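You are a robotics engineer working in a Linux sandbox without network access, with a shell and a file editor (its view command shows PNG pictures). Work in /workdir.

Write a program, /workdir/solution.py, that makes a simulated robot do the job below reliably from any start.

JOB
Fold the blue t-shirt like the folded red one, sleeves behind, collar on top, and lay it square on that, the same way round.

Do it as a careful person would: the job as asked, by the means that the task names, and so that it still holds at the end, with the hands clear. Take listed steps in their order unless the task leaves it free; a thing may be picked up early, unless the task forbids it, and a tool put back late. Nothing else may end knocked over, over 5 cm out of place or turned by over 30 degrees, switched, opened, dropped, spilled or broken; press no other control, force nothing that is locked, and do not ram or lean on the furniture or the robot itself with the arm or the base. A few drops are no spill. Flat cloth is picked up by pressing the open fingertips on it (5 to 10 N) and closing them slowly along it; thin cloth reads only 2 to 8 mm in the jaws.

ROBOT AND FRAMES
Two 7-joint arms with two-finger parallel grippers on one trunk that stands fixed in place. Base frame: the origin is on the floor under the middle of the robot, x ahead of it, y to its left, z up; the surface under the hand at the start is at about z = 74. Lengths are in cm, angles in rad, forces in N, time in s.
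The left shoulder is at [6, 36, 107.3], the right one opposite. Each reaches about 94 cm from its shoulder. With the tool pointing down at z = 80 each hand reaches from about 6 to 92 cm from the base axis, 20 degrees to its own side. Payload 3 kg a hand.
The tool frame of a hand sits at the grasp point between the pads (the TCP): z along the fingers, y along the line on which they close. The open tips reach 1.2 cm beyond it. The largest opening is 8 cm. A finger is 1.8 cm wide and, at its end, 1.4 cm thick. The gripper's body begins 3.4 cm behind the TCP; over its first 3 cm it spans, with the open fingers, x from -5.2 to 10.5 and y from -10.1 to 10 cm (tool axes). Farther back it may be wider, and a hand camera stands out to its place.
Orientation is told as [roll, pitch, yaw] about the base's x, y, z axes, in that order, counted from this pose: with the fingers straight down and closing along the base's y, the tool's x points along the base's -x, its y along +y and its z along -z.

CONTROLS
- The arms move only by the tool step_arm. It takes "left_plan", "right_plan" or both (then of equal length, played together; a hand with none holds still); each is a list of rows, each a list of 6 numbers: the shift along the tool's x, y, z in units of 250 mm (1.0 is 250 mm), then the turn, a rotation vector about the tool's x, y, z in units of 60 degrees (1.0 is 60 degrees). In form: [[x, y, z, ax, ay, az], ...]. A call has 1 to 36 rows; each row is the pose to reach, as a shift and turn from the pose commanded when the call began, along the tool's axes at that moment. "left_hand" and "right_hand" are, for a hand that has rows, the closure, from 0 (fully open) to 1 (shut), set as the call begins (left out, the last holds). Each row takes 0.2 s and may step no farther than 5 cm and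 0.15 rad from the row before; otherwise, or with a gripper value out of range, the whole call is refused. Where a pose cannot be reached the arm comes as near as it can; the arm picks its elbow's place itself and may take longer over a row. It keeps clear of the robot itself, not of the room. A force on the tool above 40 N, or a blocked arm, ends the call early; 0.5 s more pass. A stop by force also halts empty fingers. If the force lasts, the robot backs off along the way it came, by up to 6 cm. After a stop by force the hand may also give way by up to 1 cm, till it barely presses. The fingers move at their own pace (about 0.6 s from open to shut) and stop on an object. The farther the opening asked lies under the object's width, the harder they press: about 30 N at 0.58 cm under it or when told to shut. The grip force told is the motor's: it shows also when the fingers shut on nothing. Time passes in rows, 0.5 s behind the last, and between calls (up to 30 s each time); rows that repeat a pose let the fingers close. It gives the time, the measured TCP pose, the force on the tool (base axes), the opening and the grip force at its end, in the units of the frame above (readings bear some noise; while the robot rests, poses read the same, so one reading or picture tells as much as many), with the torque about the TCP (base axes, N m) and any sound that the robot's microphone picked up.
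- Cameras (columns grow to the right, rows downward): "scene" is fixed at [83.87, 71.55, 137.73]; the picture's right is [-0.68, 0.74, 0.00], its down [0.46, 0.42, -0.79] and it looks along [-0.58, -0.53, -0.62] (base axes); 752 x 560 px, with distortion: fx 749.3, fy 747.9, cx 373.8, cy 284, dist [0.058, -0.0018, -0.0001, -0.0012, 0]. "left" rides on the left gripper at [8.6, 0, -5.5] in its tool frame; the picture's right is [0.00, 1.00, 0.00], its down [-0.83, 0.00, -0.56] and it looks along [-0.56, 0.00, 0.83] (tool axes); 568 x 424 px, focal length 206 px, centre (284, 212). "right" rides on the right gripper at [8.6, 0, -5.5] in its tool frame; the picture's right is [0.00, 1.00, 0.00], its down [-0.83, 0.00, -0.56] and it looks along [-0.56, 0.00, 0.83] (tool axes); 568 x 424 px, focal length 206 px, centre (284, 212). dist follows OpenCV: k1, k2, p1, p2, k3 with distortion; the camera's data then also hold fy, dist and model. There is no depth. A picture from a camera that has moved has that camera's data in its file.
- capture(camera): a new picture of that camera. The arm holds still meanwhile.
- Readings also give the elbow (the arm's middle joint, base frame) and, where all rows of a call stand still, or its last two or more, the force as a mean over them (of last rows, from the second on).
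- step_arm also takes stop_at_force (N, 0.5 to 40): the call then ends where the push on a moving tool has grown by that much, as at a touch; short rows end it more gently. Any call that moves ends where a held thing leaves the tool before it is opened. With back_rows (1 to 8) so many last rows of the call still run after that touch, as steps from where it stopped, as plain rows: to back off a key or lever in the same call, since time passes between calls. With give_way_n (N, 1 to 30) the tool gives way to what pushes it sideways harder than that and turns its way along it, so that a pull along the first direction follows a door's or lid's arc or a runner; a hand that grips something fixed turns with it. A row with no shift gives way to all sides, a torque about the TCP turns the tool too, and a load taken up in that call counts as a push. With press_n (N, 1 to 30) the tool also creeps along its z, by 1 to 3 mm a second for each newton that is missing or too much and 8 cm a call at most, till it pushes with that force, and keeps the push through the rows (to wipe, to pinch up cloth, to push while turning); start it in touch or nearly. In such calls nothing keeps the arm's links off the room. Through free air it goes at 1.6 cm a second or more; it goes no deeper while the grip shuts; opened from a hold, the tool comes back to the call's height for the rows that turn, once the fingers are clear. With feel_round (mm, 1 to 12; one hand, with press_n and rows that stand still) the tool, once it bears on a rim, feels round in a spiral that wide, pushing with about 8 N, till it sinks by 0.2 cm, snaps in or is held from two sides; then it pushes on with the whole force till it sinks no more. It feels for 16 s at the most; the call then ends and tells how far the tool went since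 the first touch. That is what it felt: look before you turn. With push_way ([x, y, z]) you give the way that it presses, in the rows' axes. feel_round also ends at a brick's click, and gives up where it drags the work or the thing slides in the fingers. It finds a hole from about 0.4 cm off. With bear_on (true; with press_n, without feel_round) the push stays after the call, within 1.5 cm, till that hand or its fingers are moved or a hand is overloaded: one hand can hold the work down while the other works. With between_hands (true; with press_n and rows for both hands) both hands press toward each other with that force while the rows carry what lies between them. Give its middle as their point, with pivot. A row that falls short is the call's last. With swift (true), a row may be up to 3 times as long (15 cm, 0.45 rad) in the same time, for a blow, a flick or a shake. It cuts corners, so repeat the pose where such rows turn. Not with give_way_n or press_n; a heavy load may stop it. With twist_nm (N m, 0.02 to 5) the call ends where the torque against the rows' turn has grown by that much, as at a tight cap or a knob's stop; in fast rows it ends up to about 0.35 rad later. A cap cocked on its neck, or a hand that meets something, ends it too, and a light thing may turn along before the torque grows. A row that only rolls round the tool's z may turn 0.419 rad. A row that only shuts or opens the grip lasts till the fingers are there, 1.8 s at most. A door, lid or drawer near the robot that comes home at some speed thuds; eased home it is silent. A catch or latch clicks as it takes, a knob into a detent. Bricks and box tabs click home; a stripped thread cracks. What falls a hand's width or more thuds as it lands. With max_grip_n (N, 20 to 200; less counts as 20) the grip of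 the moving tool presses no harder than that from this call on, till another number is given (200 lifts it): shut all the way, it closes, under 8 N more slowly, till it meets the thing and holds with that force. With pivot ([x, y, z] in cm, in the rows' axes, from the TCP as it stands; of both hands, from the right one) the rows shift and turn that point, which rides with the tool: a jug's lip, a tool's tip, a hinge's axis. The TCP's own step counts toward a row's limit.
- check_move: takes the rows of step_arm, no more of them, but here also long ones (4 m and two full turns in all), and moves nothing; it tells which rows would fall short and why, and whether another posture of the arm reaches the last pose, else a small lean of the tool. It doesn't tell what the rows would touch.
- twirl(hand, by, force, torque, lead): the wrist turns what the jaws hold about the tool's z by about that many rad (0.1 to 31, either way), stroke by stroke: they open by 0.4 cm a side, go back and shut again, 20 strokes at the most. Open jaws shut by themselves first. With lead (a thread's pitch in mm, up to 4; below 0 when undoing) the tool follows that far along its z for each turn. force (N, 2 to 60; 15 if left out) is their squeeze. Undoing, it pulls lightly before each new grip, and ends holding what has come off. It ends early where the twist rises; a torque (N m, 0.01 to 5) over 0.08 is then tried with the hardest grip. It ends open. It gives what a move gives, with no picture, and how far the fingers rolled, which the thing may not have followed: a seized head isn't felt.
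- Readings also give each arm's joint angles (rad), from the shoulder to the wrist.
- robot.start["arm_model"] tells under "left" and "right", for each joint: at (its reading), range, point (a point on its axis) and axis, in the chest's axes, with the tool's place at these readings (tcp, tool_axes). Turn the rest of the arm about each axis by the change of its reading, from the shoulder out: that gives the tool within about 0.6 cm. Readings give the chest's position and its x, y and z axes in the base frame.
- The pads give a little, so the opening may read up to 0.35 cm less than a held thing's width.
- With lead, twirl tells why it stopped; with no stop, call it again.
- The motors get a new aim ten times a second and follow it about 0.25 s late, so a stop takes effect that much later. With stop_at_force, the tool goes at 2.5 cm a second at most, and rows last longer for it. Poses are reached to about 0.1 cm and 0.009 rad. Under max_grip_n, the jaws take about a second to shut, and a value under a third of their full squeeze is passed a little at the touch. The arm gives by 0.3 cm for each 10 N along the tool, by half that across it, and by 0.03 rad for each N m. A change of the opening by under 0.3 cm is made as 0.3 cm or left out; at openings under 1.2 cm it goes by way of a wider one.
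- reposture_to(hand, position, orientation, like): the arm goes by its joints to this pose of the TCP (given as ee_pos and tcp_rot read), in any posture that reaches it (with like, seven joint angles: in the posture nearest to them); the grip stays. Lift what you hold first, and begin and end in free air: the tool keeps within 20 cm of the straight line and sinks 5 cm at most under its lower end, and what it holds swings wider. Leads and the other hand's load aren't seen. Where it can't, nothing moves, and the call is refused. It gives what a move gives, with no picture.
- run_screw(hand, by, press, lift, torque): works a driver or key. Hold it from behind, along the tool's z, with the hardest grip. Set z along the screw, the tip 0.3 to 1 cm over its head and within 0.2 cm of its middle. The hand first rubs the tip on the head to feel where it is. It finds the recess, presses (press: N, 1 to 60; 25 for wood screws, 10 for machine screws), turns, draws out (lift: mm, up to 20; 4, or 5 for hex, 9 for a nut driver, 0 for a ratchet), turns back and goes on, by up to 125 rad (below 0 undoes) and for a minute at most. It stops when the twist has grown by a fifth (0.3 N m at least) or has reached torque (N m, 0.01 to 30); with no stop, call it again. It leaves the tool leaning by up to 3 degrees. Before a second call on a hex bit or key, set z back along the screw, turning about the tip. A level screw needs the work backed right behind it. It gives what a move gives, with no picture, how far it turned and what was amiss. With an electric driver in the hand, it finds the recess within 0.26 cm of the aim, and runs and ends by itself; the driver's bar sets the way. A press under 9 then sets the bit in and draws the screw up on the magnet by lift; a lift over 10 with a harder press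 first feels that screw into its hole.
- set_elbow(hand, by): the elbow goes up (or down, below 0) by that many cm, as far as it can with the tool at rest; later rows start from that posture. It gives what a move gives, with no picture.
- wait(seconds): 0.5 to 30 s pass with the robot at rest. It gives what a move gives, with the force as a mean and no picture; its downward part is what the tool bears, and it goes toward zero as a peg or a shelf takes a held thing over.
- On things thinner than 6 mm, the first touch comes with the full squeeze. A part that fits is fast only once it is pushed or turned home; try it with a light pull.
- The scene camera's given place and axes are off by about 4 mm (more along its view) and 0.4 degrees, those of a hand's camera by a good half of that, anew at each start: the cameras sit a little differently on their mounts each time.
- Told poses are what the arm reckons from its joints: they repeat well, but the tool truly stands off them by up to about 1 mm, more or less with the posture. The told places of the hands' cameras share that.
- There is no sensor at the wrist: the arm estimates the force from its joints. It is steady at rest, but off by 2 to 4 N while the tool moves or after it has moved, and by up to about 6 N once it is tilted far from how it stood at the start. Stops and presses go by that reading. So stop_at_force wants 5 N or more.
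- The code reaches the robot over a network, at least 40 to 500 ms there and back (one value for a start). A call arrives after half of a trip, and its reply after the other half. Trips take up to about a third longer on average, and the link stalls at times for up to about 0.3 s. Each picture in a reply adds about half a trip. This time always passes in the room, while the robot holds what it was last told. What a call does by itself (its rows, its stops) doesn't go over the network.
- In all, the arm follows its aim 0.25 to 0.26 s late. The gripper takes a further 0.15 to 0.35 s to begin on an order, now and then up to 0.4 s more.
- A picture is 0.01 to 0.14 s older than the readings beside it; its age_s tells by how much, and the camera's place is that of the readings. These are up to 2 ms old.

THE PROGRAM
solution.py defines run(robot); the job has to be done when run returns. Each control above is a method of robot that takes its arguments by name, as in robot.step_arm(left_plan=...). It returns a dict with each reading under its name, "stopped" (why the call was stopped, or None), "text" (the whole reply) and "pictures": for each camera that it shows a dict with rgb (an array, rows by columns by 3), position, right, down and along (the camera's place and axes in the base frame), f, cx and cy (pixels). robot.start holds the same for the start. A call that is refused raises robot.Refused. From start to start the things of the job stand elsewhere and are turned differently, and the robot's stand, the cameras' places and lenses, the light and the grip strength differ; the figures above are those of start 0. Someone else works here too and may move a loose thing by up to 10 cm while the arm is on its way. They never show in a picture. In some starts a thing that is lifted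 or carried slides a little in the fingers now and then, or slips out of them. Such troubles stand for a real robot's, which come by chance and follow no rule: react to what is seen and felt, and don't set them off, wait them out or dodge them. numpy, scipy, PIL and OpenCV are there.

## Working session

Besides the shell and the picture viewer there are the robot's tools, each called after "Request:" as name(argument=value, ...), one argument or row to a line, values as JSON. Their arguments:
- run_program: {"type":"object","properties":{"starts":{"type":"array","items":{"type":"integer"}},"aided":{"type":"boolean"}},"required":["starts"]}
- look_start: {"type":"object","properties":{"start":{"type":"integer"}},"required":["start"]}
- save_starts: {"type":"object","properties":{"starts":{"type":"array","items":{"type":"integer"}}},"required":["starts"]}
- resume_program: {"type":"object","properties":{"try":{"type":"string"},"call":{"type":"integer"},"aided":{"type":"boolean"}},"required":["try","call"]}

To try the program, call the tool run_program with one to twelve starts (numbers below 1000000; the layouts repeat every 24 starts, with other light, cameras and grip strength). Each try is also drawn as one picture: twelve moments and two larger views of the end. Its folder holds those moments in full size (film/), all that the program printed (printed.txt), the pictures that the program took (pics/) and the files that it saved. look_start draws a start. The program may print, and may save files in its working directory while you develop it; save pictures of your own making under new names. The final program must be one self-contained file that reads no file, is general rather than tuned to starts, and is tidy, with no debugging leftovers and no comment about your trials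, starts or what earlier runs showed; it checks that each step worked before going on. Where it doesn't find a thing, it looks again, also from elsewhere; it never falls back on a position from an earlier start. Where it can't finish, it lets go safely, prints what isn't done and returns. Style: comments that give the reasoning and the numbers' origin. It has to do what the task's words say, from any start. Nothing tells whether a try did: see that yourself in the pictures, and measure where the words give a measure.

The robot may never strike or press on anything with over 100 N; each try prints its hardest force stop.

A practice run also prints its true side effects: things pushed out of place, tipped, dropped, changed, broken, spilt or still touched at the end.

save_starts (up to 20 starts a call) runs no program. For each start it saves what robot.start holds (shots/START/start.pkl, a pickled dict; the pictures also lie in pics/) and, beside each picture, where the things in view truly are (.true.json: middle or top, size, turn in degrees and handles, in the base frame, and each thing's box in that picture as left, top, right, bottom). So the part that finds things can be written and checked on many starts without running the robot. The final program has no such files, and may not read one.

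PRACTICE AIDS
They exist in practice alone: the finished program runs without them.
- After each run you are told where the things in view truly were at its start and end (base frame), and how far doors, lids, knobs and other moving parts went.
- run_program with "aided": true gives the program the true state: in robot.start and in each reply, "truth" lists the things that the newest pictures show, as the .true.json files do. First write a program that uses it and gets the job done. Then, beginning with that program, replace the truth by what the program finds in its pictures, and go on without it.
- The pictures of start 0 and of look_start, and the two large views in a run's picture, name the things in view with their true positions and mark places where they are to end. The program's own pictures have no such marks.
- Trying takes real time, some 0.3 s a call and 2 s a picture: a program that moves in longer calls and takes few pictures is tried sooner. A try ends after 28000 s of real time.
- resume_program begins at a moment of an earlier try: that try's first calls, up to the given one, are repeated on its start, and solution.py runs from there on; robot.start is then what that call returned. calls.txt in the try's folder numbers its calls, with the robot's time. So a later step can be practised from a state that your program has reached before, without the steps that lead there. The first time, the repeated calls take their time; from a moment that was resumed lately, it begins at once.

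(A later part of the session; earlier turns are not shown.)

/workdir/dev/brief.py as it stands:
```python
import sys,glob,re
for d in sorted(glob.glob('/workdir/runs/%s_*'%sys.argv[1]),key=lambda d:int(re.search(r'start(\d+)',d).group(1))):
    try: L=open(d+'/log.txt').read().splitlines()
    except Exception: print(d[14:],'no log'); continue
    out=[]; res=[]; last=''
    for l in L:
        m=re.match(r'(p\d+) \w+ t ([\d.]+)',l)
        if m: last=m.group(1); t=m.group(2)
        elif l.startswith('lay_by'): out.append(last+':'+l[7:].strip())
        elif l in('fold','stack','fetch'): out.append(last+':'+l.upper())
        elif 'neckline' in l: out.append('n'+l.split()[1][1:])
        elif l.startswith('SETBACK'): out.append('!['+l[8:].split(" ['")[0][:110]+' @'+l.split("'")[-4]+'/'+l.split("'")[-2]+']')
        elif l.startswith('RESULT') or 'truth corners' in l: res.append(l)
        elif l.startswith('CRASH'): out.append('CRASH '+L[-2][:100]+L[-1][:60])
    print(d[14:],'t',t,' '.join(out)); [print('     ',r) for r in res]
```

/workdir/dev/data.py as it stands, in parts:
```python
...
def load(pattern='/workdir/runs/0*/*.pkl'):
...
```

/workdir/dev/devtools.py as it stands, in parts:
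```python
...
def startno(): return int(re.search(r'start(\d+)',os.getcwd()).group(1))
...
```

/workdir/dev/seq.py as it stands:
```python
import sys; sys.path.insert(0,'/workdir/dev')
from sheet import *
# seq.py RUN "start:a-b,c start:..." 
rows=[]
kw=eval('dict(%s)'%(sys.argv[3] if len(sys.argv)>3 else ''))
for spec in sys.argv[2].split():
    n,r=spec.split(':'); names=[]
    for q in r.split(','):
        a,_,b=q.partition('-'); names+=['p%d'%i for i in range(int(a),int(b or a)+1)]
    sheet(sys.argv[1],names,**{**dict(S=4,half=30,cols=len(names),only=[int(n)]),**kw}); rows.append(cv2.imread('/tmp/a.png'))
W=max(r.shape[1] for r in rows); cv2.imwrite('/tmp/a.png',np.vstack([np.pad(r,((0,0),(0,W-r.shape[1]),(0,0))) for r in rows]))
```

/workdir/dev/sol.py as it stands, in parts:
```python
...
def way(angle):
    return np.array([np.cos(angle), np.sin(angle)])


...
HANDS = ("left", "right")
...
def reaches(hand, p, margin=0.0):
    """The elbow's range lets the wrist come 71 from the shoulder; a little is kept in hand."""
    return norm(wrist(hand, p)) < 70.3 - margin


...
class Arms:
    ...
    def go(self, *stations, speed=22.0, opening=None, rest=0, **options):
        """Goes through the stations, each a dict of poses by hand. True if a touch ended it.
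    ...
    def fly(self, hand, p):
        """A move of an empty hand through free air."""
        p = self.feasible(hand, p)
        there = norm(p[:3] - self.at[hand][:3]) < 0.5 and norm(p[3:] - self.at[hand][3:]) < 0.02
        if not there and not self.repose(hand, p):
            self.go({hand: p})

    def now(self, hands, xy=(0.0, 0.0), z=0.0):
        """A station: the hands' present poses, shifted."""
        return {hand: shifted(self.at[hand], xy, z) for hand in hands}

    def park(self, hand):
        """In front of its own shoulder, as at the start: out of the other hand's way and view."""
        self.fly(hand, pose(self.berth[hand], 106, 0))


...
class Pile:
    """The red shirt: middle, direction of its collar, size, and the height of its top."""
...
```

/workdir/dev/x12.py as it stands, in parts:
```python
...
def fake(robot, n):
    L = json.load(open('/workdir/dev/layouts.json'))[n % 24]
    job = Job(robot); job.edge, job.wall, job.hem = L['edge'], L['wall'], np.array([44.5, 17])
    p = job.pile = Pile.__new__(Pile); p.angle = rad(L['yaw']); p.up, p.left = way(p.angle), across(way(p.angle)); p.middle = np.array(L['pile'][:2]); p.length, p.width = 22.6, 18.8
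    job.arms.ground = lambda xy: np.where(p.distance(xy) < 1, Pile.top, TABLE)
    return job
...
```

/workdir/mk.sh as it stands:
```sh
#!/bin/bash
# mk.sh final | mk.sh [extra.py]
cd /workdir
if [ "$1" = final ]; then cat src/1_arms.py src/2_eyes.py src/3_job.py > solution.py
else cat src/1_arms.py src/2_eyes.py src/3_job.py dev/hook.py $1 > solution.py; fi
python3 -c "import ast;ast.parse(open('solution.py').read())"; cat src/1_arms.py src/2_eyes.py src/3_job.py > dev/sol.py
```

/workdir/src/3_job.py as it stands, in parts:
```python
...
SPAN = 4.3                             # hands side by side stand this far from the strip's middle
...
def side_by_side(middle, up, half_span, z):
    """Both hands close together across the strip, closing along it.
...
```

```bash
cd /workdir && python3 dev/brief.py 050; for d in runs/050_*; do echo $d $(grep -A3 "^stack" $d/log.txt | grep pinch | grep -o "w0[.0-9]*"); grep FLICK $d/log.txt; done
```

```text
050_start0 t 244.4 p4:ends p6:hem n.068 p8:FOLD p10:STACK n.113
      RESULT [] u -13.26 10.87 v -10.01 9.21 w [17.2, 18.7, 19.1] fill 0.9 red 0.0
        truth corners [[-11.4, 8.2], [-11.9, -8.6], [9.7, -9.1], [8.6, 9.0]] own [[6.4, 2.9], [3.7, -0.9], [4.2, 1.2], [4.3, -3.2]] neck [[9.8, 0.4]] top 82.1
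050_start1 t 379.9 p4:ends p6:hem p7:corners p8:corners p9:corners p10:hem n.096 p12:FOLD p14:STACK n.019
      RESULT ['it does not line up with the pile', "its size differs from the pile's", 'it is not square', 'its collar does not show in the middle'] u -15.25 2.33 v -8.35 11.31 w [17.3, 19.0, 0.0] fill 0.78 red 135.06
        truth corners [[-11.7, -7.5], [1.3, -6.8], [-0.0, 10.7], [-11.8, 8.4]] own [[-5.5, 4.3], [-5.2, 0.7], [-6.7, 3.6], [-3.4, -1.4]] neck [[-0.3, -0.2]] top 84.1
050_start2 t 321.8 p4:ends p7:ends p9:corners p10:hem n.093 p12:FOLD p14:STACK n.117
      RESULT [] u -12.06 11.06 v -9.89 9.49 w [17.0, 18.7, 18.7] fill 0.89 red 0.0
        truth corners [[-10.3, -8.7], [10.3, -8.5], [9.1, 9.2], [-11.3, 6.9]] own [[8.1, 5.3], [7.0, -5.0], [1.7, 2.1], [1.6, 1.2]] neck [[9.9, 0.2]] top 82.5
050_start3 t 333.3 p4:ends p6:corners p7:corners p8:hem n.097 p10:FOLD p12:STACK n.128
      RESULT ['it does not line up with the pile'] u -14.71 9.64 v -9.72 9.96 w [17.4, 19.1, 19.5] fill 0.88 red 0.0
        truth corners [[-12.7, -7.4], [6.0, -9.8], [7.7, 9.4], [-12.0, 8.7]] own [[2.1, 0.5], [1.5, -0.7], [0.5, -0.3], [3.4, -1.7]] neck [[9.3, 0.3]] top 82.7
050_start7 t 416.0 p4:ends p6:hem p7:corners p8:hem p9:corners p10:hem ![stopped in row 1 (left hand): the arm was blocked (forearm on something outside); the commanded pose is now th @hang/go] ![stopped in row 2 (left hand): the arm was blocked; the commanded pose is now the measured one @clear_hands/go] ![an arm fell short @clear_hands/go] ![an arm fell short @clear_hands/go] p13:ends p15:hem p16:corners p16:corners p17:corners CRASH RuntimeError: time limit
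050_start11 t 238.5 p4:ends p6:hem n.070 p8:FOLD p10:STACK n.077
      RESULT [] u -12.64 11.28 v -10.12 9.67 w [17.3, 19.0, 19.8] fill 0.87 red 0.0
        truth corners [[-11.3, -8.1], [9.1, -9.6], [9.7, 8.1], [-10.3, 8.0]] own [[9.4, 8.0], [6.7, -3.7], [4.5, 1.4], [5.7, -2.9]] neck [[10.4, -1.0]] top 81.8
050_start12 t 456.0 p4:ends ![stopped in row 5 (left hand): the held thing left the tool; the commanded pose is now the measured one @lay_by_ends/go] p6:ends p8:hem p9:corners n.019 p11:hem p11:ends p13:hem n.104 p15:FOLD p17:STACK n.073
      RESULT [] u -13.63 11.16 v -10.54 9.38 w [17.5, 19.3, 19.5] fill 0.85 red 0.0
        truth corners [[-12.1, -8.0], [8.8, -9.7], [9.6, 7.0], [-11.6, 7.6]] own [[6.0, 2.4], [5.8, -5.0], [1.5, 2.3], [4.2, -3.7]] neck [[9.1, -1.1]] top 82.3
050_start18 t 318.7 p4:ends p6:corners p7:corners p8:hem n.087 p10:FOLD p12:STACK n.058
      RESULT ['it does not line up with the pile', 'it is not square'] u -14.96 8.82 v -9.32 10.15 w [16.9, 17.7, 15.1] fill 0.79 red 6.19
        truth corners [[-11.5, -9.5], [8.9, -4.2], [3.5, 10.2], [-14.2, 6.0]] own [[1.8, 3.2], [1.3, 0.3], [-0.5, -0.1], [2.6, 0.7]] neck [[8.8, 0.7]] top 83.4
050_start21 t 414.9 p4:ends p6:corners p7:corners p9:ends p12:ends p14:corners p15:corners p16:corners p17:corners CRASH RuntimeError: time limit
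050_start23 t 388.6 p4:ends p6:corners p7:corners p8:hem p8:hem p8:corners p9:corners p10:hem n.062 p12:FOLD p14:STACK n.104
      RESULT [] u -12.69 10.94 v -9.13 9.76 w [16.7, 18.6, 18.5] fill 0.88 red 0.0
        truth corners [[-10.8, 8.6], [-12.0, -7.0], [8.8, -8.2], [7.6, 10.3]] own [[7.5, 4.0], [5.1, -7.8], [2.1, 1.4], [4.1, -2.0]] neck [[10.6, -0.9]] top 82.6
050_start24 t 254.8 p4:ends p6:hem n.085 p8:FOLD ![the left hand has no cloth in it @pinch/check_hold] n.115 p10:FOLD p12:STACK n.106
      RESULT [] u -12.48 10.53 v -8.72 9.1 w [16.8, 17.6, 17.7] fill 0.91 red 0.0
        truth corners [[-10.3, 8.2], [-11.3, -8.5], [9.6, -8.1], [9.4, 8.3]] own [[8.4, 2.8], [7.0, -1.9], [3.4, 1.0], [2.1, -1.2]] neck [[9.5, -0.5]] top 82.7
050_start42 t 261.5 p4:ends p6:hem n.073 p8:FOLD p10:STACK n.110
      RESULT ['it does not line up with the pile'] u -15.1 7.49 v -10.11 9.77 w [17.3, 19.4, 16.7] fill 0.84 red 34.44
        truth corners [[-13.6, -7.2], [3.6, -9.6], [5.8, 9.4], [-13.0, 7.8]] own [[4.5, 7.4], [0.8, -3.1], [1.1, 2.0], [2.0, -1.7]] neck [[7.1, -0.4]] top 83.1
runs/050_start0 w0.67 w0.57
runs/050_start1 w0.70 w0.82
FLICK V0 dt 1.8 neck [0.2, 0.0, 78.8] hem [-6.8, -6.4] w 0.65 0.78
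FLICK V1 dt 2.1 neck [1.7, -1.1, 78.5] hem [-3.6, -3.5] w 0.62 0.77
FLICK V2 dt 3.4 neck [5.0, -0.8, 78.3] hem [-0.8, -1.5] w 0.62 0.77
FLICK V3 dt 2.5 neck [-0.1, -0.8, 78.3] hem [-6.3, -5.0] w 0.61 0.77
FLICK V4 dt 2.3 neck [-1.0, -0.2, 78.3] hem [-5.9, -5.4] w 0.6 0.77
runs/050_start11 w0.58 w0.70
FLICK V0 dt 1.7 neck [9.1, 0.2, 78.3] hem [5.9, 3.3] w 0.55 0.67
FLICK V1 dt 1.8 neck [7.7, 0.5, 78.3] hem [4.8, 1.8] w 0.52 0.67
FLICK V2 dt 2.3 neck [9.7, -0.6, 78.3] hem [6.2, 4.1] w 0.52 0.67
FLICK V3 dt 2.5 neck [7.7, -0.4, 78.3] hem [4.7, 2.0] w 0.49 0.67
FLICK V4 dt 1.9 neck [4.4, 0.4, 78.3] hem [0.3, -3.6] w 0.49 0.67
runs/050_start12 w0.67 w0.90
FLICK V0 dt 1.8 neck [9.7, -0.2, 78.3] hem [4.6, 4.6] w 0.62 0.84
FLICK V1 dt 2.3 neck [6.0, 0.3, 78.3] hem [0.9, 1.4] w 0.62 0.84
FLICK V2 dt 2.5 neck [9.4, -1.0, 78.3] hem [5.6, 5.0] w 0.62 0.84
FLICK V3 dt 2.3 neck [11.4, -1.6, 78.3] hem [7.7, 7.1] w 0.59 0.84
FLICK V4 dt 2.5 neck [4.2, 0.3, 78.3] hem [-1.4, -0.4] w 0.53 0.84
runs/050_start18 w0.64 w0.76
FLICK V0 dt 1.8 neck [8.9, 0.7, 78.3] hem [1.8, 0.4] w 0.64 0.72
FLICK V1 dt 1.9 neck [5.2, 0.0, 79.0] hem [-1.4, -3.2] w 0.6 0.76
FLICK V2 dt 2.4 neck [8.4, 0.1, 78.3] hem [1.8, 0.4] w 0.6 0.76
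FLICK V3 dt 1.5 neck [11.7, 0.3, 78.1] hem [5.3, 4.7] w 0.6 0.76
FLICK V4 dt 2.0 neck [0.9, 2.1, 78.6] hem [-4.7, -6.8] w 0.56 0.76
runs/050_start2 w0.84 w0.68
runs/050_start21
runs/050_start23 w0.70 w0.55
FLICK V0 dt 1.7 neck [9.0, -0.7, 78.3] hem [4.6, 3.7] w 0.66 0.55
FLICK V1 dt 2.1 neck [7.1, -0.8, 78.3] hem [3.4, 2.5] w 0.62 0.55
FLICK V2 dt 2.1 neck [10.0, -0.7, 78.3] hem [6.7, 4.9] w 0.62 0.59
FLICK V3 dt 1.8 neck [11.3, -1.0, 78.3] hem [8.2, 6.2] w 0.62 0.59
FLICK V4 dt 1.8 neck [6.8, -0.2, 78.3] hem [2.4, 0.7] w 0.59 0.59
runs/050_start24 w0.81 w0.72
runs/050_start3 w0.70 w0.59
FLICK V0 dt 2.0 neck [5.9, 0.3, 78.3] hem [-3.7, -1.8] w 0.65 0.54
FLICK V1 dt 2.2 neck [1.3, 1.1, 78.6] hem [-6.4, -3.1] w 0.62 0.54
FLICK V2 dt 3.3 neck [-5.1, 0.8, 78.7] hem [-11.2, -8.5] w 0.62 0.54
FLICK V3 dt 3.2 neck [-7.3, 1.3, 78.3] hem [-8.3, -7.2] w 0.62 0.54
FLICK V4 dt 2.9 neck [1.3, 1.4, 79.5] hem [-8.9, -7.1] w 0.59 0.54
runs/050_start42 w0.62 w0.62
FLICK V0 dt 1.8 neck [7.6, -0.6, 78.5] hem [4.4, 1.5] w 0.51 0.62
FLICK V1 dt 2.1 neck [3.3, 0.2, 79.1] hem [0.3, -2.3] w 0.51 0.62
FLICK V2 dt 2.3 neck [7.0, -0.7, 78.5] hem [3.8, 1.3] w 0.47 0.62
FLICK V3 dt 2.4 neck [10.3, -1.6, 79.1] hem [7.3, 4.7] w 0.47 0.62
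FLICK V4 dt 2.1 neck [-1.6, 1.0, 78.3] hem [-3.8, -5.8] w 0.43 0.62
runs/050_start7
```

```bash
cd /workdir && python3 dev/seq.py 050 "7:6-11,15-18 21:6-9,11,14-18 23:6-11 1:6-11 2:6,9-11 12:8-10,13-14" "S=3,half=30"
```

```text
(no output)
```

View /tmp/a.png

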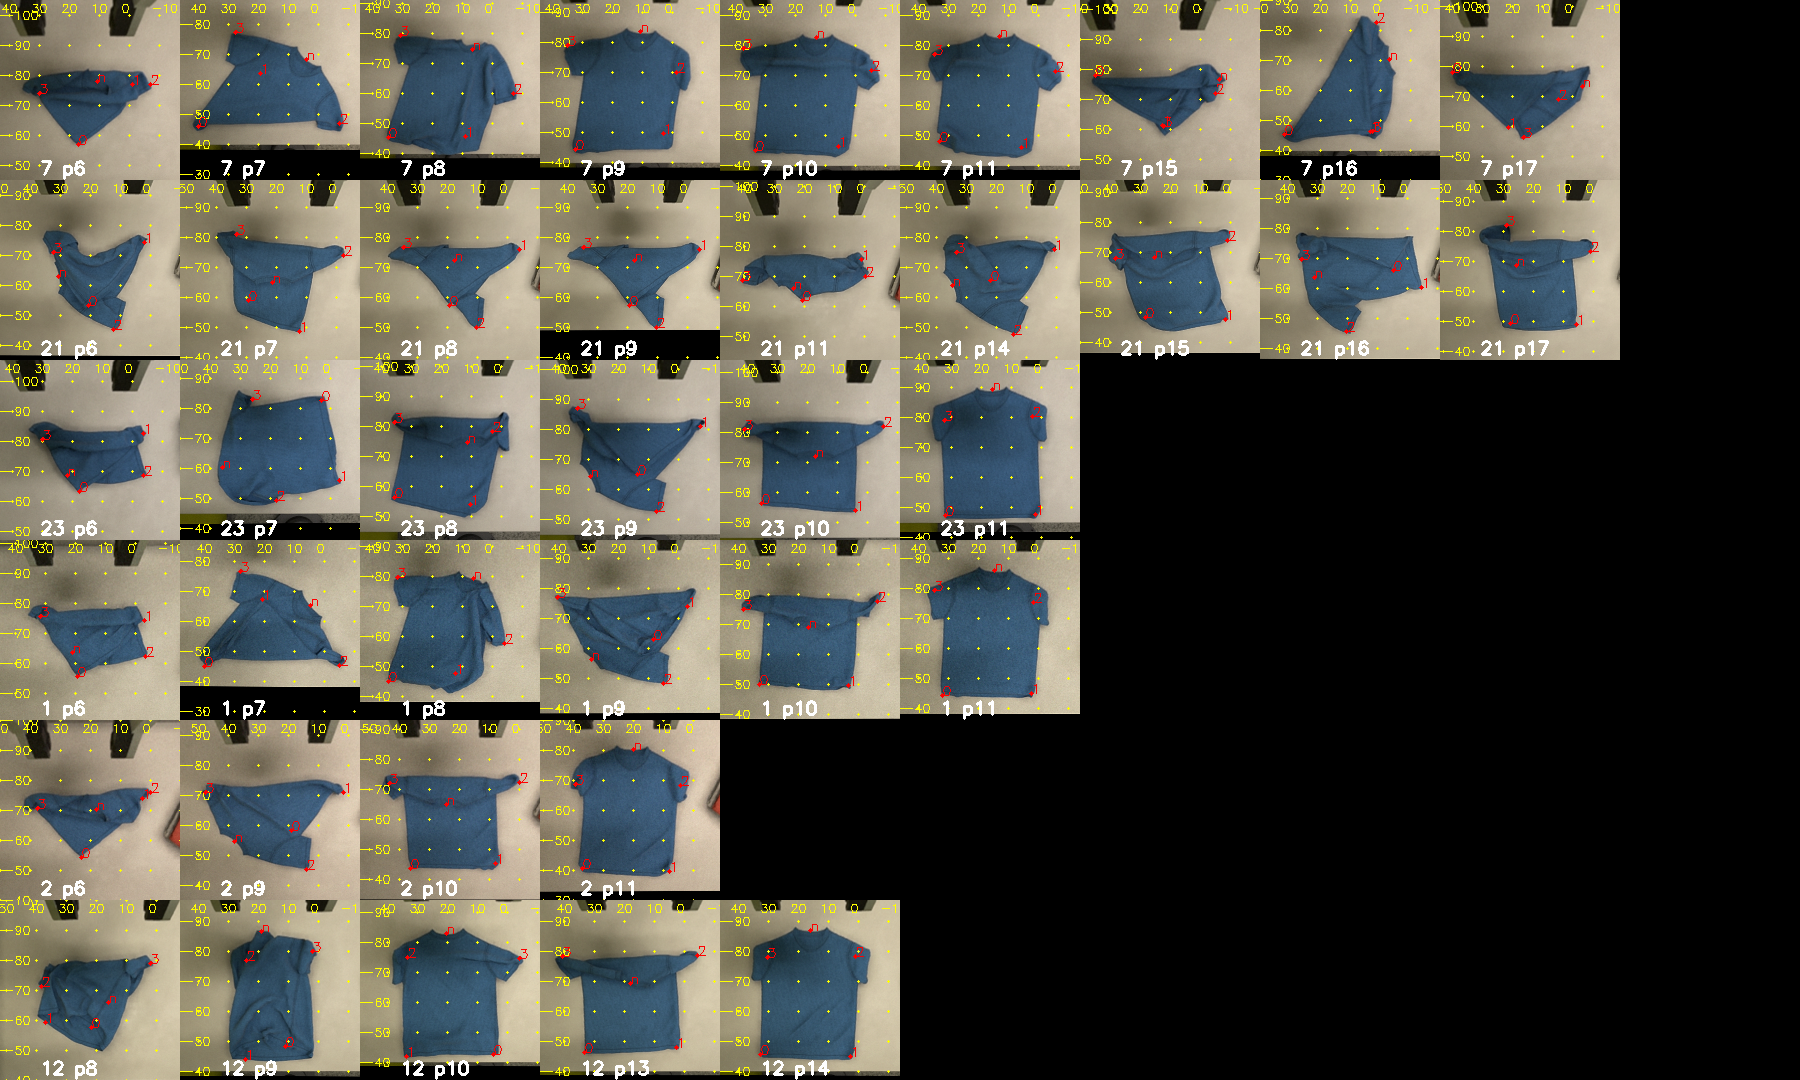

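```bash
cd /workdir && grep -v "^   fit" runs/050_start7/log.txt | sed -n '/^p10/,/^p12/p' | cut -c1-300; grep -v "^   fit" runs/050_start23/log.txt | sed -n '/^p8/,/^p9/p' | cut -c1-200;  grep -v "^   fit" runs/050_start24/log.txt | sed -n '/^fold/,/^p9/p' | head -8| cut -c1-200; grep -B3 -A2 SETBACK runs/050_start12/log.txt | cut -c1-220
cat > /tmp/t.py <<'E'
import pickle,cv2,numpy as np
rows=[]
for n in (1,12,18,23):
    r=[]
    for v in ('V0','V3','V4'):
        p=pickle.load(open(f'/workdir/runs/050_start{n}/{v}.pkl','rb')); im=np.ascontiguousarray(p['rgb'][...,::-1]); cv2.putText(im,f'{n} {v}',(10,20),0,.7,(255,255,255),2); r.append(im)
    rows.append(np.hstack(r))
cv2.imwrite('/tmp/a.png',cv2.resize(np.vstack(rows),None,fx=.75,fy=.75,interpolation=cv2.INTER_AREA))
E
python3 /tmp/t.py
```

```text
p10 left t 233.0 top 76.5 own [[44.8, 33.1, 75.0], [46.1, 5.4, 74.2], [71.4, -5.6, 74.1], [78.8, 37.1, 75.0]] neck [82.6, 12.7, 74.2]
   hem [77.2, 37.5] [44.5, 33.2] [0.2, -1.0]
lay_by_hem
   pinch L[75.7, 35.2, 75.5] y-36 l[0, 0] w0.36 R[46.7, 31.6, 75.6] y53 l[2, 3] w0.25
SETBACK stopped in row 1 (left hand): the arm was blocked (forearm on something outside); the commanded pose is now the measured one ['lay_by_hem', 'lay_toward', 'hang', 'go']
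   at L[75.6, 34.8, 75.6] y-37 l[0, 0] w0.36 R[46.7, 31.6, 75.6] y53 l[2, 3] w0.25 elbow [35.72, 42.99, 119.01] F [0.3, 1.0, -0.9] [3.8, -2.2, 2.5]
set_down
SETBACK stopped in row 2 (left hand): the arm was blocked; the commanded pose is now the measured one ['run', 'set_down', 'clear_hands', 'go']
   at L[75.1, 34.4, 76.3] y-37 l[0, 0] w5.04 R[46.7, 31.5, 75.6] y53 l[2, 3] w0.25 elbow [35.41, 42.98, 119.69] F [2.4, 1.0, -1.5] [1.1, -0.9, 0.2]
SETBACK an arm fell short ['run', 'set_down', 'clear_hands', 'go']
   at L[42.0, 36.1, 106.0] y0 l[0, 0] w5.04 R[46.6, 31.4, 76.4] y53 l[2, 3] w5.02 elbow [-4.31, 36.0, 138.29] F [1.1, 0.7, 0.5] [3.7, 0.7, 2.3]
   REFUSED right [46.6, 33.4, 79.4] [53.5, 2.5, 3.2] it found no way there; nothing moved L[42.0, 36.1, 106.0] y0 l[0, 0] w5.04 R[46.6, 31.4, 76.4] y53 l[2, 3] w5.02
SETBACK an arm fell short ['run', 'set_down', 'clear_hands', 'go']
   at L[42.0, 36.1, 106.0] y0 l[0, 0] w5.04 R[46.6, 31.4, 76.4] y53 l[2, 3] w5.02 elbow [-4.31, 36.0, 138.29] F [1.2, 0.5, 0.6] [3.8, 0.6, 1.9]
   REFUSED right [46.6, 33.4, 79.4] [53.5, 2.5, 3.2] it found no way there; nothing moved L[42.0, 36.1, 106.0] y0 l[0, 0] w5.04 R[46.6, 31.4, 76.4] y53 l[2, 3] w5.02
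p11 left t 271.6 top 76.8 own [[47.7, 32.9, 74.2], [46.0, 5.4, 74.2], [71.3, -5.7, 74.1], [77.0, 34.6, 74.7]] neck [83.0, 12.8, 74.2]
p12 left t 273.3 top 76.8 own [[47.7, 32.9, 74.2], [46.0, 5.4, 74.2], [71.3, -5.7, 74.1], [77.0, 34.6, 74.7]] neck [83.0, 12.8, 74.2]
p8 left t 149.4 top 78.3 own [[56.1, 35.6, 74.2], [53.7, 10.2, 74.2], [78.3, 2.7, 74.1], [81.2, 35.6, 74.1]] neck [74.4, 11.3, 75.0]
   hem [83.6, 35.4] [56.0, 36.2] [-0.0, -1.0]
lay_by_hem
lay_by_hem
lay_by_corners
   pinch L[81.3, 33.6, 75.9] y-25 l[0, 0] w0.43 R[52.5, 13.0, 75.4] y93 l[0, 0] w0.27
   hang 40.8
p9 left t 182.2 top 77.3 own [[64.9, 13.6, 75.5], [80.9, -7.5, 76.1], [52.6, 7.2, 74.3], [87.0, 33.6, 75.1]] neck [64.3, 29.3, 74.2]
fold
   LOST L[69.7, 20.9, 76.0] y0 l[17, 0] w0.00 R[38.2, 20.8, 75.7] y0 l[19, 0] w0.30
SETBACK the left hand has no cloth in it ['_fold_under', 'fold_under', 'pinch', 'check_hold']
set_down
p9 left t 152.2 top 77.7 own [[33.9, 42.2, 75.1], [35.0, 13.6, 75.0], [68.5, 12.0, 74.1], [68.2, 49.3, 74.6]] neck [76.2, 26.9, 74.2]
fold
   pinch L[69.4, 20.6, 76.1] y0 l[17, 0] w0.33 R[37.9, 21.1, 75.7] y0 l[19, 0] w0.33
p11 left t 181.2 top 76.4 own [[34.5, 42.2, 75.1], [34.7, 24.8, 74.2], [66.8, 28.9, 74.1], [68.2, 49.4, 74.6]] neck [76.0, 26.5, 74.2]
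lay_by_ends
   pinch L[72.8, 1.7, 76.2] y-48 l[0, 0] w0.14 R[42.0, -36.0, 106.0] y0 l[0, 0] w8.01
trail_line
SETBACK stopped in row 5 (left hand): the held thing left the tool; the commanded pose is now the measured one ['run', 'spread', 'lay_by_ends', 'go']
   at L[66.3, 1.1, 129.5] y-180 l[11, -6] w0.00 R[42.0, -36.0, 106.0] y0 l[0, 0] w8.01 elbow [24.5, 27.89, 132.89] F [1.2, -0.6, 0.6] [-1.0, 1.4, 2.3]
set_down
```

View /tmp/a.png

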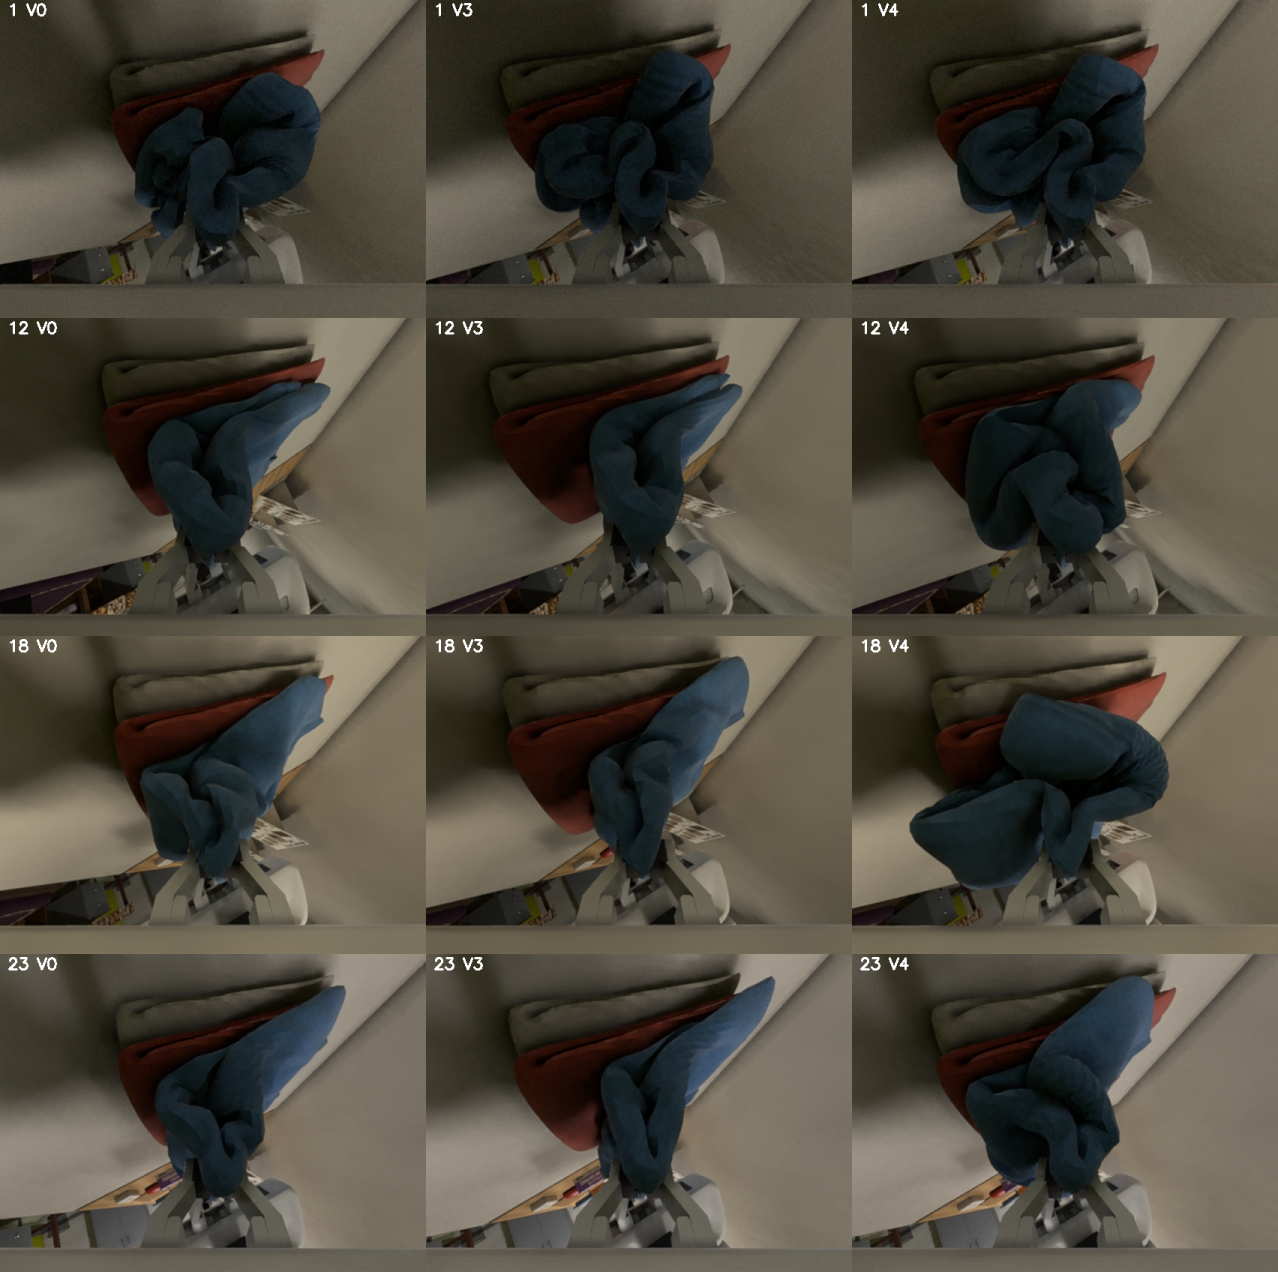

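```bash
cd /workdir && cat > dev/x12b.py <<'E'
@guarded
def run(robot):
    job = fake(robot, startno()); arms = job.arms; middle, up = np.array([63.5, 17.]), way(0)
    job.arms.park('left'); job.arms.park('right')
    for hand in HANDS: arms.fly(hand, side_by_side(middle, up, SPAN + 9, 95)[hand])
    arms.go(side_by_side(middle, up, SPAN, 92), opening=0)
    arms.go(side_by_side(middle, up, SPAN + 0.3, Pile.top + 26), speed=14)
    over = job.over_pile
    best = next((u for u in np.arange(9, -9, -0.25) if reaches("left", over(u, 20, 1)["left"], 1.3)), None)
    lat = []
    for _ in range(4):
        t = arms.last['clock']; arms.go(arms.now(HANDS), rest=1); lat.append(arms.last['clock'] - t - .9)
    log('lat', np.array(lat) * 10); lat = min(lat)
    V = ((20, 26, .1), (8, 25, .55), (0, 29, 1), (0, 16, 1), (2, 7, .8))
    Q = lambda: np.r_[arms.last['left_joint angles'], arms.last['right_joint angles']]
    for far in sorted({-5, best}):
        prev = None
        for k in (1, 2, 3, 4):
            arms.go(over(far - V[0][0], V[0][1], V[0][2]), speed=22); t = arms.last['clock']
            if prev is None: prev = Q()
            st = [over(far - b, z, s) for b, z, s in V[1:k + 1]]
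            n = len(arms.rows({h: [s[h] for s in st] for h in HANDS}, 74)['left'])
            arms.go(*st, speed=74, rest=4); q = Q(); d = q - prev; prev = q; i = abs(d).argmax()
            log(far, k, 'rows', n, 'extra %.2f' % (arms.last['clock'] - t - .2 * (n + 4) - .5 - lat), 'dq L', np.round(d[:7], 2).tolist(), 'R', np.round(d[7:], 2).tolist())
E
sed -n '1,9p' dev/x12.py | head -6 > /tmp/h.py; ./mk.sh "/tmp/h.py dev/x12b.py"
```

```text
(no output)
```

Request:
run_program(
  starts=[1,3,12,18],
  aided=true,
)

```text
start 1: the program ran to its end; ended at 1 s after 1 calls; force stops 0; side effects: none; picture: runs/051_start1/film.png
truly, at the start (base frame, cm): blue t-shirt middle [60.5, 14.6, 76.8], its own corners (two of the hem, then the upper outer ends) [[57.2, 10.6, 74.2], [57.8, 16.8, 74.2], [53.6, 17.8, 75.0], [63.6, 8.4, 74.1]], the middle of its top edge [65.8, 17.9, 75.5], 20% lying open; folded red t-shirt middle [63.4, -27.6, 77.1], turned -103.0 degrees; folded cream t-shirt middle [64.3, -27.7, 75.0], turned -105.0 degrees
truly, at the end (base frame, cm): blue t-shirt middle [60.5, 14.6, 76.8], its own corners (two of the hem, then the upper outer ends) [[57.2, 10.6, 74.2], [57.8, 16.8, 74.2], [53.6, 17.8, 75.0], [63.6, 8.4, 74.1]], the middle of its top edge [65.8, 17.9, 75.5], 20% lying open; folded red t-shirt middle [63.4, -27.6, 77.1], turned -103.0 degrees; folded cream t-shirt middle [64.3, -27.7, 75.0], turned -105.0 degrees

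start 3: the program ran to its end; ended at 1 s after 1 calls; force stops 0; side effects: none; picture: runs/051_start3/film.png
truly, at the start (base frame, cm): blue t-shirt middle [63.0, 0.7, 76.8], its own corners (two of the hem, then the upper outer ends) [[60.0, -3.5, 74.2], [60.0, 2.7, 74.2], [55.8, 3.4, 75.0], [66.5, -5.2, 74.1]], the middle of its top edge [67.9, 4.5, 75.5], 21% lying open; folded red t-shirt middle [58.6, -35.4, 77.1], turned -109.0 degrees; folded cream t-shirt middle [59.5, -35.1, 75.0], turned -112.0 degrees
truly, at the end (base frame, cm): blue t-shirt middle [63.0, 0.7, 76.8], its own corners (two of the hem, then the upper outer ends) [[60.0, -3.5, 74.2], [60.0, 2.7, 74.2], [55.8, 3.4, 75.0], [66.5, -5.2, 74.1]], the middle of its top edge [67.9, 4.5, 75.5], 21% lying open; folded red t-shirt middle [58.6, -35.4, 77.1], turned -109.0 degrees; folded cream t-shirt middle [59.5, -35.1, 75.0], turned -112.0 degrees

start 12: the program ran to its end; ended at 1 s after 1 calls; force stops 0; side effects: none; picture: runs/051_start12/film.png
truly, at the start (base frame, cm): blue t-shirt middle [66.1, -3.4, 76.8], its own corners (two of the hem, then the upper outer ends) [[61.9, -6.3, 74.2], [64.1, -0.5, 74.2], [60.3, 1.6, 75.0], [67.4, -10.1, 74.1]], the middle of its top edge [72.1, -1.5, 75.5], 20% lying open; folded red t-shirt middle [74.7, -28.1, 77.1], turned -113.0 degrees; folded cream t-shirt middle [75.6, -27.7, 75.0], turned -115.0 degrees
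truly, at the end (base frame, cm): blue t-shirt middle [66.1, -3.4, 76.8], its own corners (two of the hem, then the upper outer ends) [[61.9, -6.3, 74.2], [64.1, -0.5, 74.2], [60.3, 1.6, 75.0], [67.4, -10.1, 74.1]], the middle of its top edge [72.1, -1.5, 75.5], 20% lying open; folded red t-shirt middle [74.7, -28.1, 77.1], turned -113.0 degrees; folded cream t-shirt middle [75.6, -27.7, 75.0], turned -115.0 degrees

start 18: the program ran to its end; ended at 1 s after 1 calls; force stops 0; side effects: none; picture: runs/051_start18/film.png
truly, at the start (base frame, cm): blue t-shirt middle [68.0, 3.1, 76.8], its own corners (two of the hem, then the upper outer ends) [[63.2, 1.2, 74.2], [66.6, 6.4, 74.2], [63.4, 9.3, 75.0], [67.8, -3.7, 74.1]], the middle of its top edge [74.2, 3.7, 75.5], 20% lying open; folded red t-shirt middle [71.6, -36.1, 77.1], turned -103.0 degrees; folded cream t-shirt middle [72.6, -36.1, 75.0], turned -106.0 degrees
truly, at the end (base frame, cm): blue t-shirt middle [68.0, 3.1, 76.8], its own corners (two of the hem, then the upper outer ends) [[63.2, 1.2, 74.2], [66.6, 6.4, 74.2], [63.4, 9.3, 75.0], [67.8, -3.7, 74.1]], the middle of its top edge [74.2, 3.7, 75.5], 20% lying open; folded red t-shirt middle [71.6, -36.1, 77.1], turned -103.0 degrees; folded cream t-shirt middle [72.6, -36.1, 75.0], turned -106.0 degrees
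```

```bash
cd /workdir && for n in 1 3 12 18; do echo == $n; cat runs/051_start$n/log.txt; done
```

```text
== 1
CRASH Traceback (most recent call last):
  File "solution.py", line 1139, in run
    try: f(robot)
         ~^^^^^^^
  File "solution.py", line 1171, in run
    job = fake(robot, startno()); arms = job.arms; middle, up = np.array([63.5, 17.]), way(0)
                                         ^^^^^^^^
AttributeError: 'NoneType' object has no attribute 'arms'

== 3
CRASH Traceback (most recent call last):
  File "solution.py", line 1139, in run
    try: f(robot)
         ~^^^^^^^
  File "solution.py", line 1171, in run
    job = fake(robot, startno()); arms = job.arms; middle, up = np.array([63.5, 17.]), way(0)
                                         ^^^^^^^^
AttributeError: 'NoneType' object has no attribute 'arms'

== 12
CRASH Traceback (most recent call last):
  File "solution.py", line 1139, in run
    try: f(robot)
         ~^^^^^^^
  File "solution.py", line 1171, in run
    job = fake(robot, startno()); arms = job.arms; middle, up = np.array([63.5, 17.]), way(0)
                                         ^^^^^^^^
AttributeError: 'NoneType' object has no attribute 'arms'

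== 18
CRASH Traceback (most recent call last):
  File "solution.py", line 1139, in run
    try: f(robot)
         ~^^^^^^^
  File "solution.py", line 1171, in run
    job = fake(robot, startno()); arms = job.arms; middle, up = np.array([63.5, 17.]), way(0)
                                         ^^^^^^^^
AttributeError: 'NoneType' object has no attribute 'arms'
```

```bash
cd /workdir && head -7 dev/x12.py > dev/fake.py; ./mk.sh "dev/fake.py dev/x12b.py"
```

```text
(no output)
```

Request:
run_program(
  starts=[1,3,12,18],
  aided=true,
)

```text
start 1: the program ran to its end; ended at 54 s after 27 calls; force stops 0; side effects: none; picture: runs/052_start1/film.png
truly, at the start (base frame, cm): blue t-shirt middle [60.5, 14.6, 76.8], its own corners (two of the hem, then the upper outer ends) [[57.2, 10.6, 74.2], [57.8, 16.8, 74.2], [53.6, 17.8, 75.0], [63.6, 8.4, 74.1]], the middle of its top edge [65.8, 17.9, 75.5], 20% lying open; folded red t-shirt middle [63.4, -27.6, 77.1], turned -103.0 degrees; folded cream t-shirt middle [64.3, -27.7, 75.0], turned -105.0 degrees
truly, at the end (base frame, cm): blue t-shirt middle [60.5, 14.6, 76.8], its own corners (two of the hem, then the upper outer ends) [[57.2, 10.6, 74.2], [57.8, 16.8, 74.2], [53.6, 17.8, 75.0], [63.6, 8.4, 74.1]], the middle of its top edge [65.8, 17.9, 75.5], 20% lying open; folded red t-shirt middle [63.4, -27.6, 77.1], turned -103.0 degrees; folded cream t-shirt middle [64.3, -27.7, 75.0], turned -105.0 degrees

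start 3: the program ran to its end; ended at 58 s after 27 calls; force stops 0; side effects: none; picture: runs/052_start3/film.png
truly, at the start (base frame, cm): blue t-shirt middle [63.0, 0.7, 76.8], its own corners (two of the hem, then the upper outer ends) [[60.0, -3.5, 74.2], [60.0, 2.7, 74.2], [55.8, 3.4, 75.0], [66.5, -5.2, 74.1]], the middle of its top edge [67.9, 4.5, 75.5], 21% lying open; folded red t-shirt middle [58.6, -35.4, 77.1], turned -109.0 degrees; folded cream t-shirt middle [59.5, -35.1, 75.0], turned -112.0 degrees
truly, at the end (base frame, cm): blue t-shirt middle [63.0, 0.7, 76.8], its own corners (two of the hem, then the upper outer ends) [[60.0, -3.5, 74.2], [60.0, 2.7, 74.2], [55.8, 3.4, 75.0], [66.5, -5.2, 74.1]], the middle of its top edge [67.9, 4.5, 75.5], 21% lying open; folded red t-shirt middle [58.6, -35.4, 77.1], turned -109.0 degrees; folded cream t-shirt middle [59.5, -35.1, 75.0], turned -112.0 degrees; ink cartridge box middle [62.8, -77.0, 76.4], turned -6.0 degrees; small power bank middle [48.8, -78.0, 75.1], turned -85.0 degrees

start 12: the program ran to its end; ended at 57 s after 27 calls; force stops 0; side effects: none; picture: runs/052_start12/film.png
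truly, at the start (base frame, cm): blue t-shirt middle [66.1, -3.4, 76.8], its own corners (two of the hem, then the upper outer ends) [[61.9, -6.3, 74.2], [64.1, -0.5, 74.2], [60.3, 1.6, 75.0], [67.4, -10.1, 74.1]], the middle of its top edge [72.1, -1.5, 75.5], 20% lying open; folded red t-shirt middle [74.7, -28.1, 77.1], turned -113.0 degrees; folded cream t-shirt middle [75.6, -27.7, 75.0], turned -115.0 degrees
truly, at the end (base frame, cm): blue t-shirt middle [66.1, -3.4, 76.8], its own corners (two of the hem, then the upper outer ends) [[61.9, -6.3, 74.2], [64.1, -0.5, 74.2], [60.3, 1.6, 75.0], [67.4, -10.1, 74.1]], the middle of its top edge [72.1, -1.5, 75.5], 20% lying open; folded red t-shirt middle [74.7, -28.1, 77.1], turned -113.0 degrees; folded cream t-shirt middle [75.6, -27.7, 75.0], turned -115.0 degrees

start 18: the program ran to its end; ended at 38 s after 19 calls; force stops 0; side effects: none; picture: runs/052_start18/film.png
truly, at the start (base frame, cm): blue t-shirt middle [68.0, 3.1, 76.8], its own corners (two of the hem, then the upper outer ends) [[63.2, 1.2, 74.2], [66.6, 6.4, 74.2], [63.4, 9.3, 75.0], [67.8, -3.7, 74.1]], the middle of its top edge [74.2, 3.7, 75.5], 20% lying open; folded red t-shirt middle [71.6, -36.1, 77.1], turned -103.0 degrees; folded cream t-shirt middle [72.6, -36.1, 75.0], turned -106.0 degrees
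truly, at the end (base frame, cm): blue t-shirt middle [68.0, 3.1, 76.8], its own corners (two of the hem, then the upper outer ends) [[63.2, 1.2, 74.2], [66.6, 6.4, 74.2], [63.4, 9.3, 75.0], [67.8, -3.7, 74.1]], the middle of its top edge [74.2, 3.7, 75.5], 20% lying open; folded red t-shirt middle [71.6, -36.1, 77.1], turned -103.0 degrees; folded cream t-shirt middle [72.6, -36.1, 75.0], turned -106.0 degrees
```

```bash
cd /workdir && for n in 1 3 12 18; do echo == $n; cat runs/052_start$n/log.txt; done
```

```text
== 1
lat [-0.0, 1.0, 0.0, 1.0]
-5 1 rows 1 extra 0.10 dq L [0.15, 0.21, -0.24, -0.14, -0.37, -0.39, 0.15] R [0.02, 0.41, -0.11, -0.26, 0.12, -0.19, -0.23]
-5 2 rows 2 extra 1.10 dq L [0.37, 0.11, -0.51, -0.18, -0.29, -0.32, 0.29] R [0.01, 0.15, -0.06, -0.24, 0.06, 0.02, -0.07]
-5 3 rows 3 extra 1.10 dq L [0.2, 0.26, -0.26, -0.02, 0.05, -0.25, 0.1] R [0.07, 0.25, -0.03, 0.05, 0.36, -0.2, -0.37]
-5 4 rows 4 extra 0.60 dq L [-0.12, 0.12, 0.11, -0.08, -0.33, 0.05, 0.27] R [-0.02, 0.19, 0.06, -0.01, 0.26, -0.07, -0.26]
9.0 1 rows 1 extra 0.90 dq L [0.17, 0.17, -0.22, -0.25, -0.22, -0.3, 0.01] R [0.0, 0.33, -0.06, -0.33, 0.16, -0.03, -0.18]
9.0 2 rows 2 extra 0.80 dq L [0.17, 0.15, -0.22, -0.32, -0.16, -0.25, 0.09] R [-0.04, 0.16, -0.02, -0.28, 0.07, 0.06, -0.04]
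9.0 3 rows 3 extra 0.10 dq L [0.08, 0.18, -0.16, -0.05, -0.0, -0.19, 0.07] R [-0.04, 0.18, 0.07, 0.07, 0.19, -0.19, -0.22]
9.0 4 rows 4 extra 0.10 dq L [-0.04, 0.11, 0.11, -0.0, 0.05, 0.08, -0.13] R [-0.05, 0.13, 0.08, 0.03, 0.1, -0.11, -0.13]
== 3
lat [2.0, 3.0, 2.0, 3.0]
-5 1 rows 1 extra 0.80 dq L [0.16, 0.2, -0.25, -0.16, -0.33, -0.37, 0.12] R [0.06, 0.4, -0.13, -0.18, 0.14, -0.36, -0.26]
-5 2 rows 2 extra 0.20 dq L [0.24, 0.12, -0.38, -0.21, -0.39, -0.29, 0.37] R [0.05, 0.17, -0.09, -0.23, 0.08, -0.01, -0.09]
-5 3 rows 3 extra 0.40 dq L [0.25, 0.24, -0.35, -0.03, 0.03, -0.25, 0.16] R [0.19, 0.27, -0.14, 0.06, 0.42, -0.23, -0.43]
-5 4 rows 4 extra 0.50 dq L [-0.19, 0.11, 0.23, -0.07, -0.29, 0.09, 0.15] R [-0.01, 0.24, 0.05, -0.02, 0.37, -0.02, -0.33]
5.5 1 rows 1 extra 0.80 dq L [0.17, 0.17, -0.22, -0.26, -0.22, -0.29, 0.01] R [0.09, 0.37, -0.14, -0.29, 0.18, -0.11, -0.23]
5.5 2 rows 2 extra 0.10 dq L [0.17, 0.14, -0.23, -0.32, -0.14, -0.25, 0.07] R [0.03, 0.16, -0.07, -0.25, 0.1, 0.05, -0.08]
5.5 3 rows 3 extra 0.90 dq L [0.09, 0.18, -0.18, -0.05, -0.01, -0.18, 0.09] R [-0.02, 0.23, 0.05, 0.05, 0.33, -0.16, -0.33]
5.5 4 rows 4 extra 0.90 dq L [-0.04, 0.12, 0.11, -0.01, 0.06, 0.08, -0.14] R [-0.02, 0.17, 0.06, 0.01, 0.2, -0.06, -0.2]
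== 12
lat [3.0, 3.0, 3.0, 2.0]
-5 1 rows 1 extra 0.10 dq L [0.1, 0.25, -0.1, -0.22, -0.16, -0.38, -0.01] R [-0.03, 0.3, -0.08, -0.27, 0.02, -0.09, -0.15]
-5 2 rows 2 extra 0.10 dq L [0.09, 0.18, -0.08, -0.24, -0.11, -0.32, 0.01] R [-0.02, 0.12, -0.05, -0.24, -0.02, 0.03, -0.03]
-5 3 rows 3 extra 0.10 dq L [0.01, 0.22, -0.02, -0.03, -0.08, -0.18, 0.01] R [-0.01, 0.2, 0.05, 0.06, 0.25, -0.24, -0.26]
-5 4 rows 4 extra 0.10 dq L [-0.03, 0.11, 0.05, -0.02, -0.05, 0.1, -0.0] R [-0.06, 0.16, 0.1, 0.01, 0.15, -0.12, -0.17]
-2.0 1 rows 1 extra 0.10 dq L [0.14, 0.24, -0.12, -0.26, -0.16, -0.34, -0.01] R [-0.04, 0.29, -0.07, -0.28, 0.03, -0.07, -0.14]
-2.0 2 rows 2 extra 0.90 dq L [0.11, 0.2, -0.09, -0.3, -0.11, -0.29, 0.01] R [-0.02, 0.13, -0.04, -0.25, -0.03, 0.04, -0.02]
-2.0 3 rows 3 extra 0.20 dq L [0.02, 0.21, -0.02, -0.03, -0.01, -0.17, -0.05] R [-0.02, 0.19, 0.06, 0.06, 0.19, -0.22, -0.22]
-2.0 4 rows 4 extra 0.20 dq L [-0.02, 0.1, 0.04, -0.02, 0.01, 0.11, -0.04] R [-0.06, 0.15, 0.1, 0.02, 0.11, -0.13, -0.14]
== 18
lat [2.0, 1.0, 1.0, 1.0]
-5 1 rows 1 extra 0.80 dq L [0.09, 0.21, -0.16, -0.23, -0.2, -0.31, 0.02] R [0.04, 0.35, -0.07, -0.31, 0.14, -0.09, -0.15]
-5 2 rows 2 extra 0.90 dq L [0.11, 0.18, -0.21, -0.29, -0.15, -0.25, 0.12] R [0.02, 0.15, -0.05, -0.27, 0.08, 0.05, -0.04]
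-5 3 rows 3 extra 0.90 dq L [0.04, 0.2, -0.09, -0.04, -0.04, -0.17, 0.08] R [0.01, 0.2, 0.02, 0.07, 0.22, -0.19, -0.26]
-5 4 rows 4 extra 0.10 dq L [-0.07, 0.11, 0.16, -0.02, -0.02, 0.08, -0.09] R [-0.01, 0.14, 0.04, 0.03, 0.13, -0.1, -0.16]
```

```bash
cd /workdir && cat dev/data.py; ls /tmp/*.py | head -30
```

```text
import sys,glob,pickle,re; sys.path.insert(0,'/workdir/dev')
from sol import *
def load(pattern='/workdir/runs/0*/*.pkl'):
    out=[]; seen=set()
    for f in sorted(glob.glob(pattern), key=lambda f:(f.rsplit('/',1)[0],len(f),f)):
        try: p=pickle.load(open(f,'rb'))
        except Exception: continue
        if not isinstance(p,dict) or 'rgb' not in p or 'dist' in p or not p.get('truth'): continue
        t=[t for t in p['truth'] if t['name'].startswith('blue')]
        if not t or 'own_corners' not in t[0]: continue
        t=t[0]
        if t['centre'][2]>77.5 or t['top_z']>83: continue
        for k in('position','along','right','down'): p[k]=np.asarray(p[k],float)
        d=(p['position'][2]-74)
        if d<30: continue
        key=str(np.round(t['own_corners']))
        m=blue_mask(p,74.5)
        if area(m)<300 or not wholly_seen(m,p,74.5) or key in seen: continue
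        seen.add(key); out.append((f[14:-4],p,t,m))
    return out
if __name__=='__main__':
    D=load(); pickle.dump(D,open('/tmp/D.pkl','wb')); print(len(D))
    import collections; print(collections.Counter(d[0][:3] for d in D))
/tmp/e.py
/tmp/f.py
/tmp/h.py
/tmp/o.py
/tmp/r.py
/tmp/t.py
/tmp/v.py
/tmp/v2.py
```

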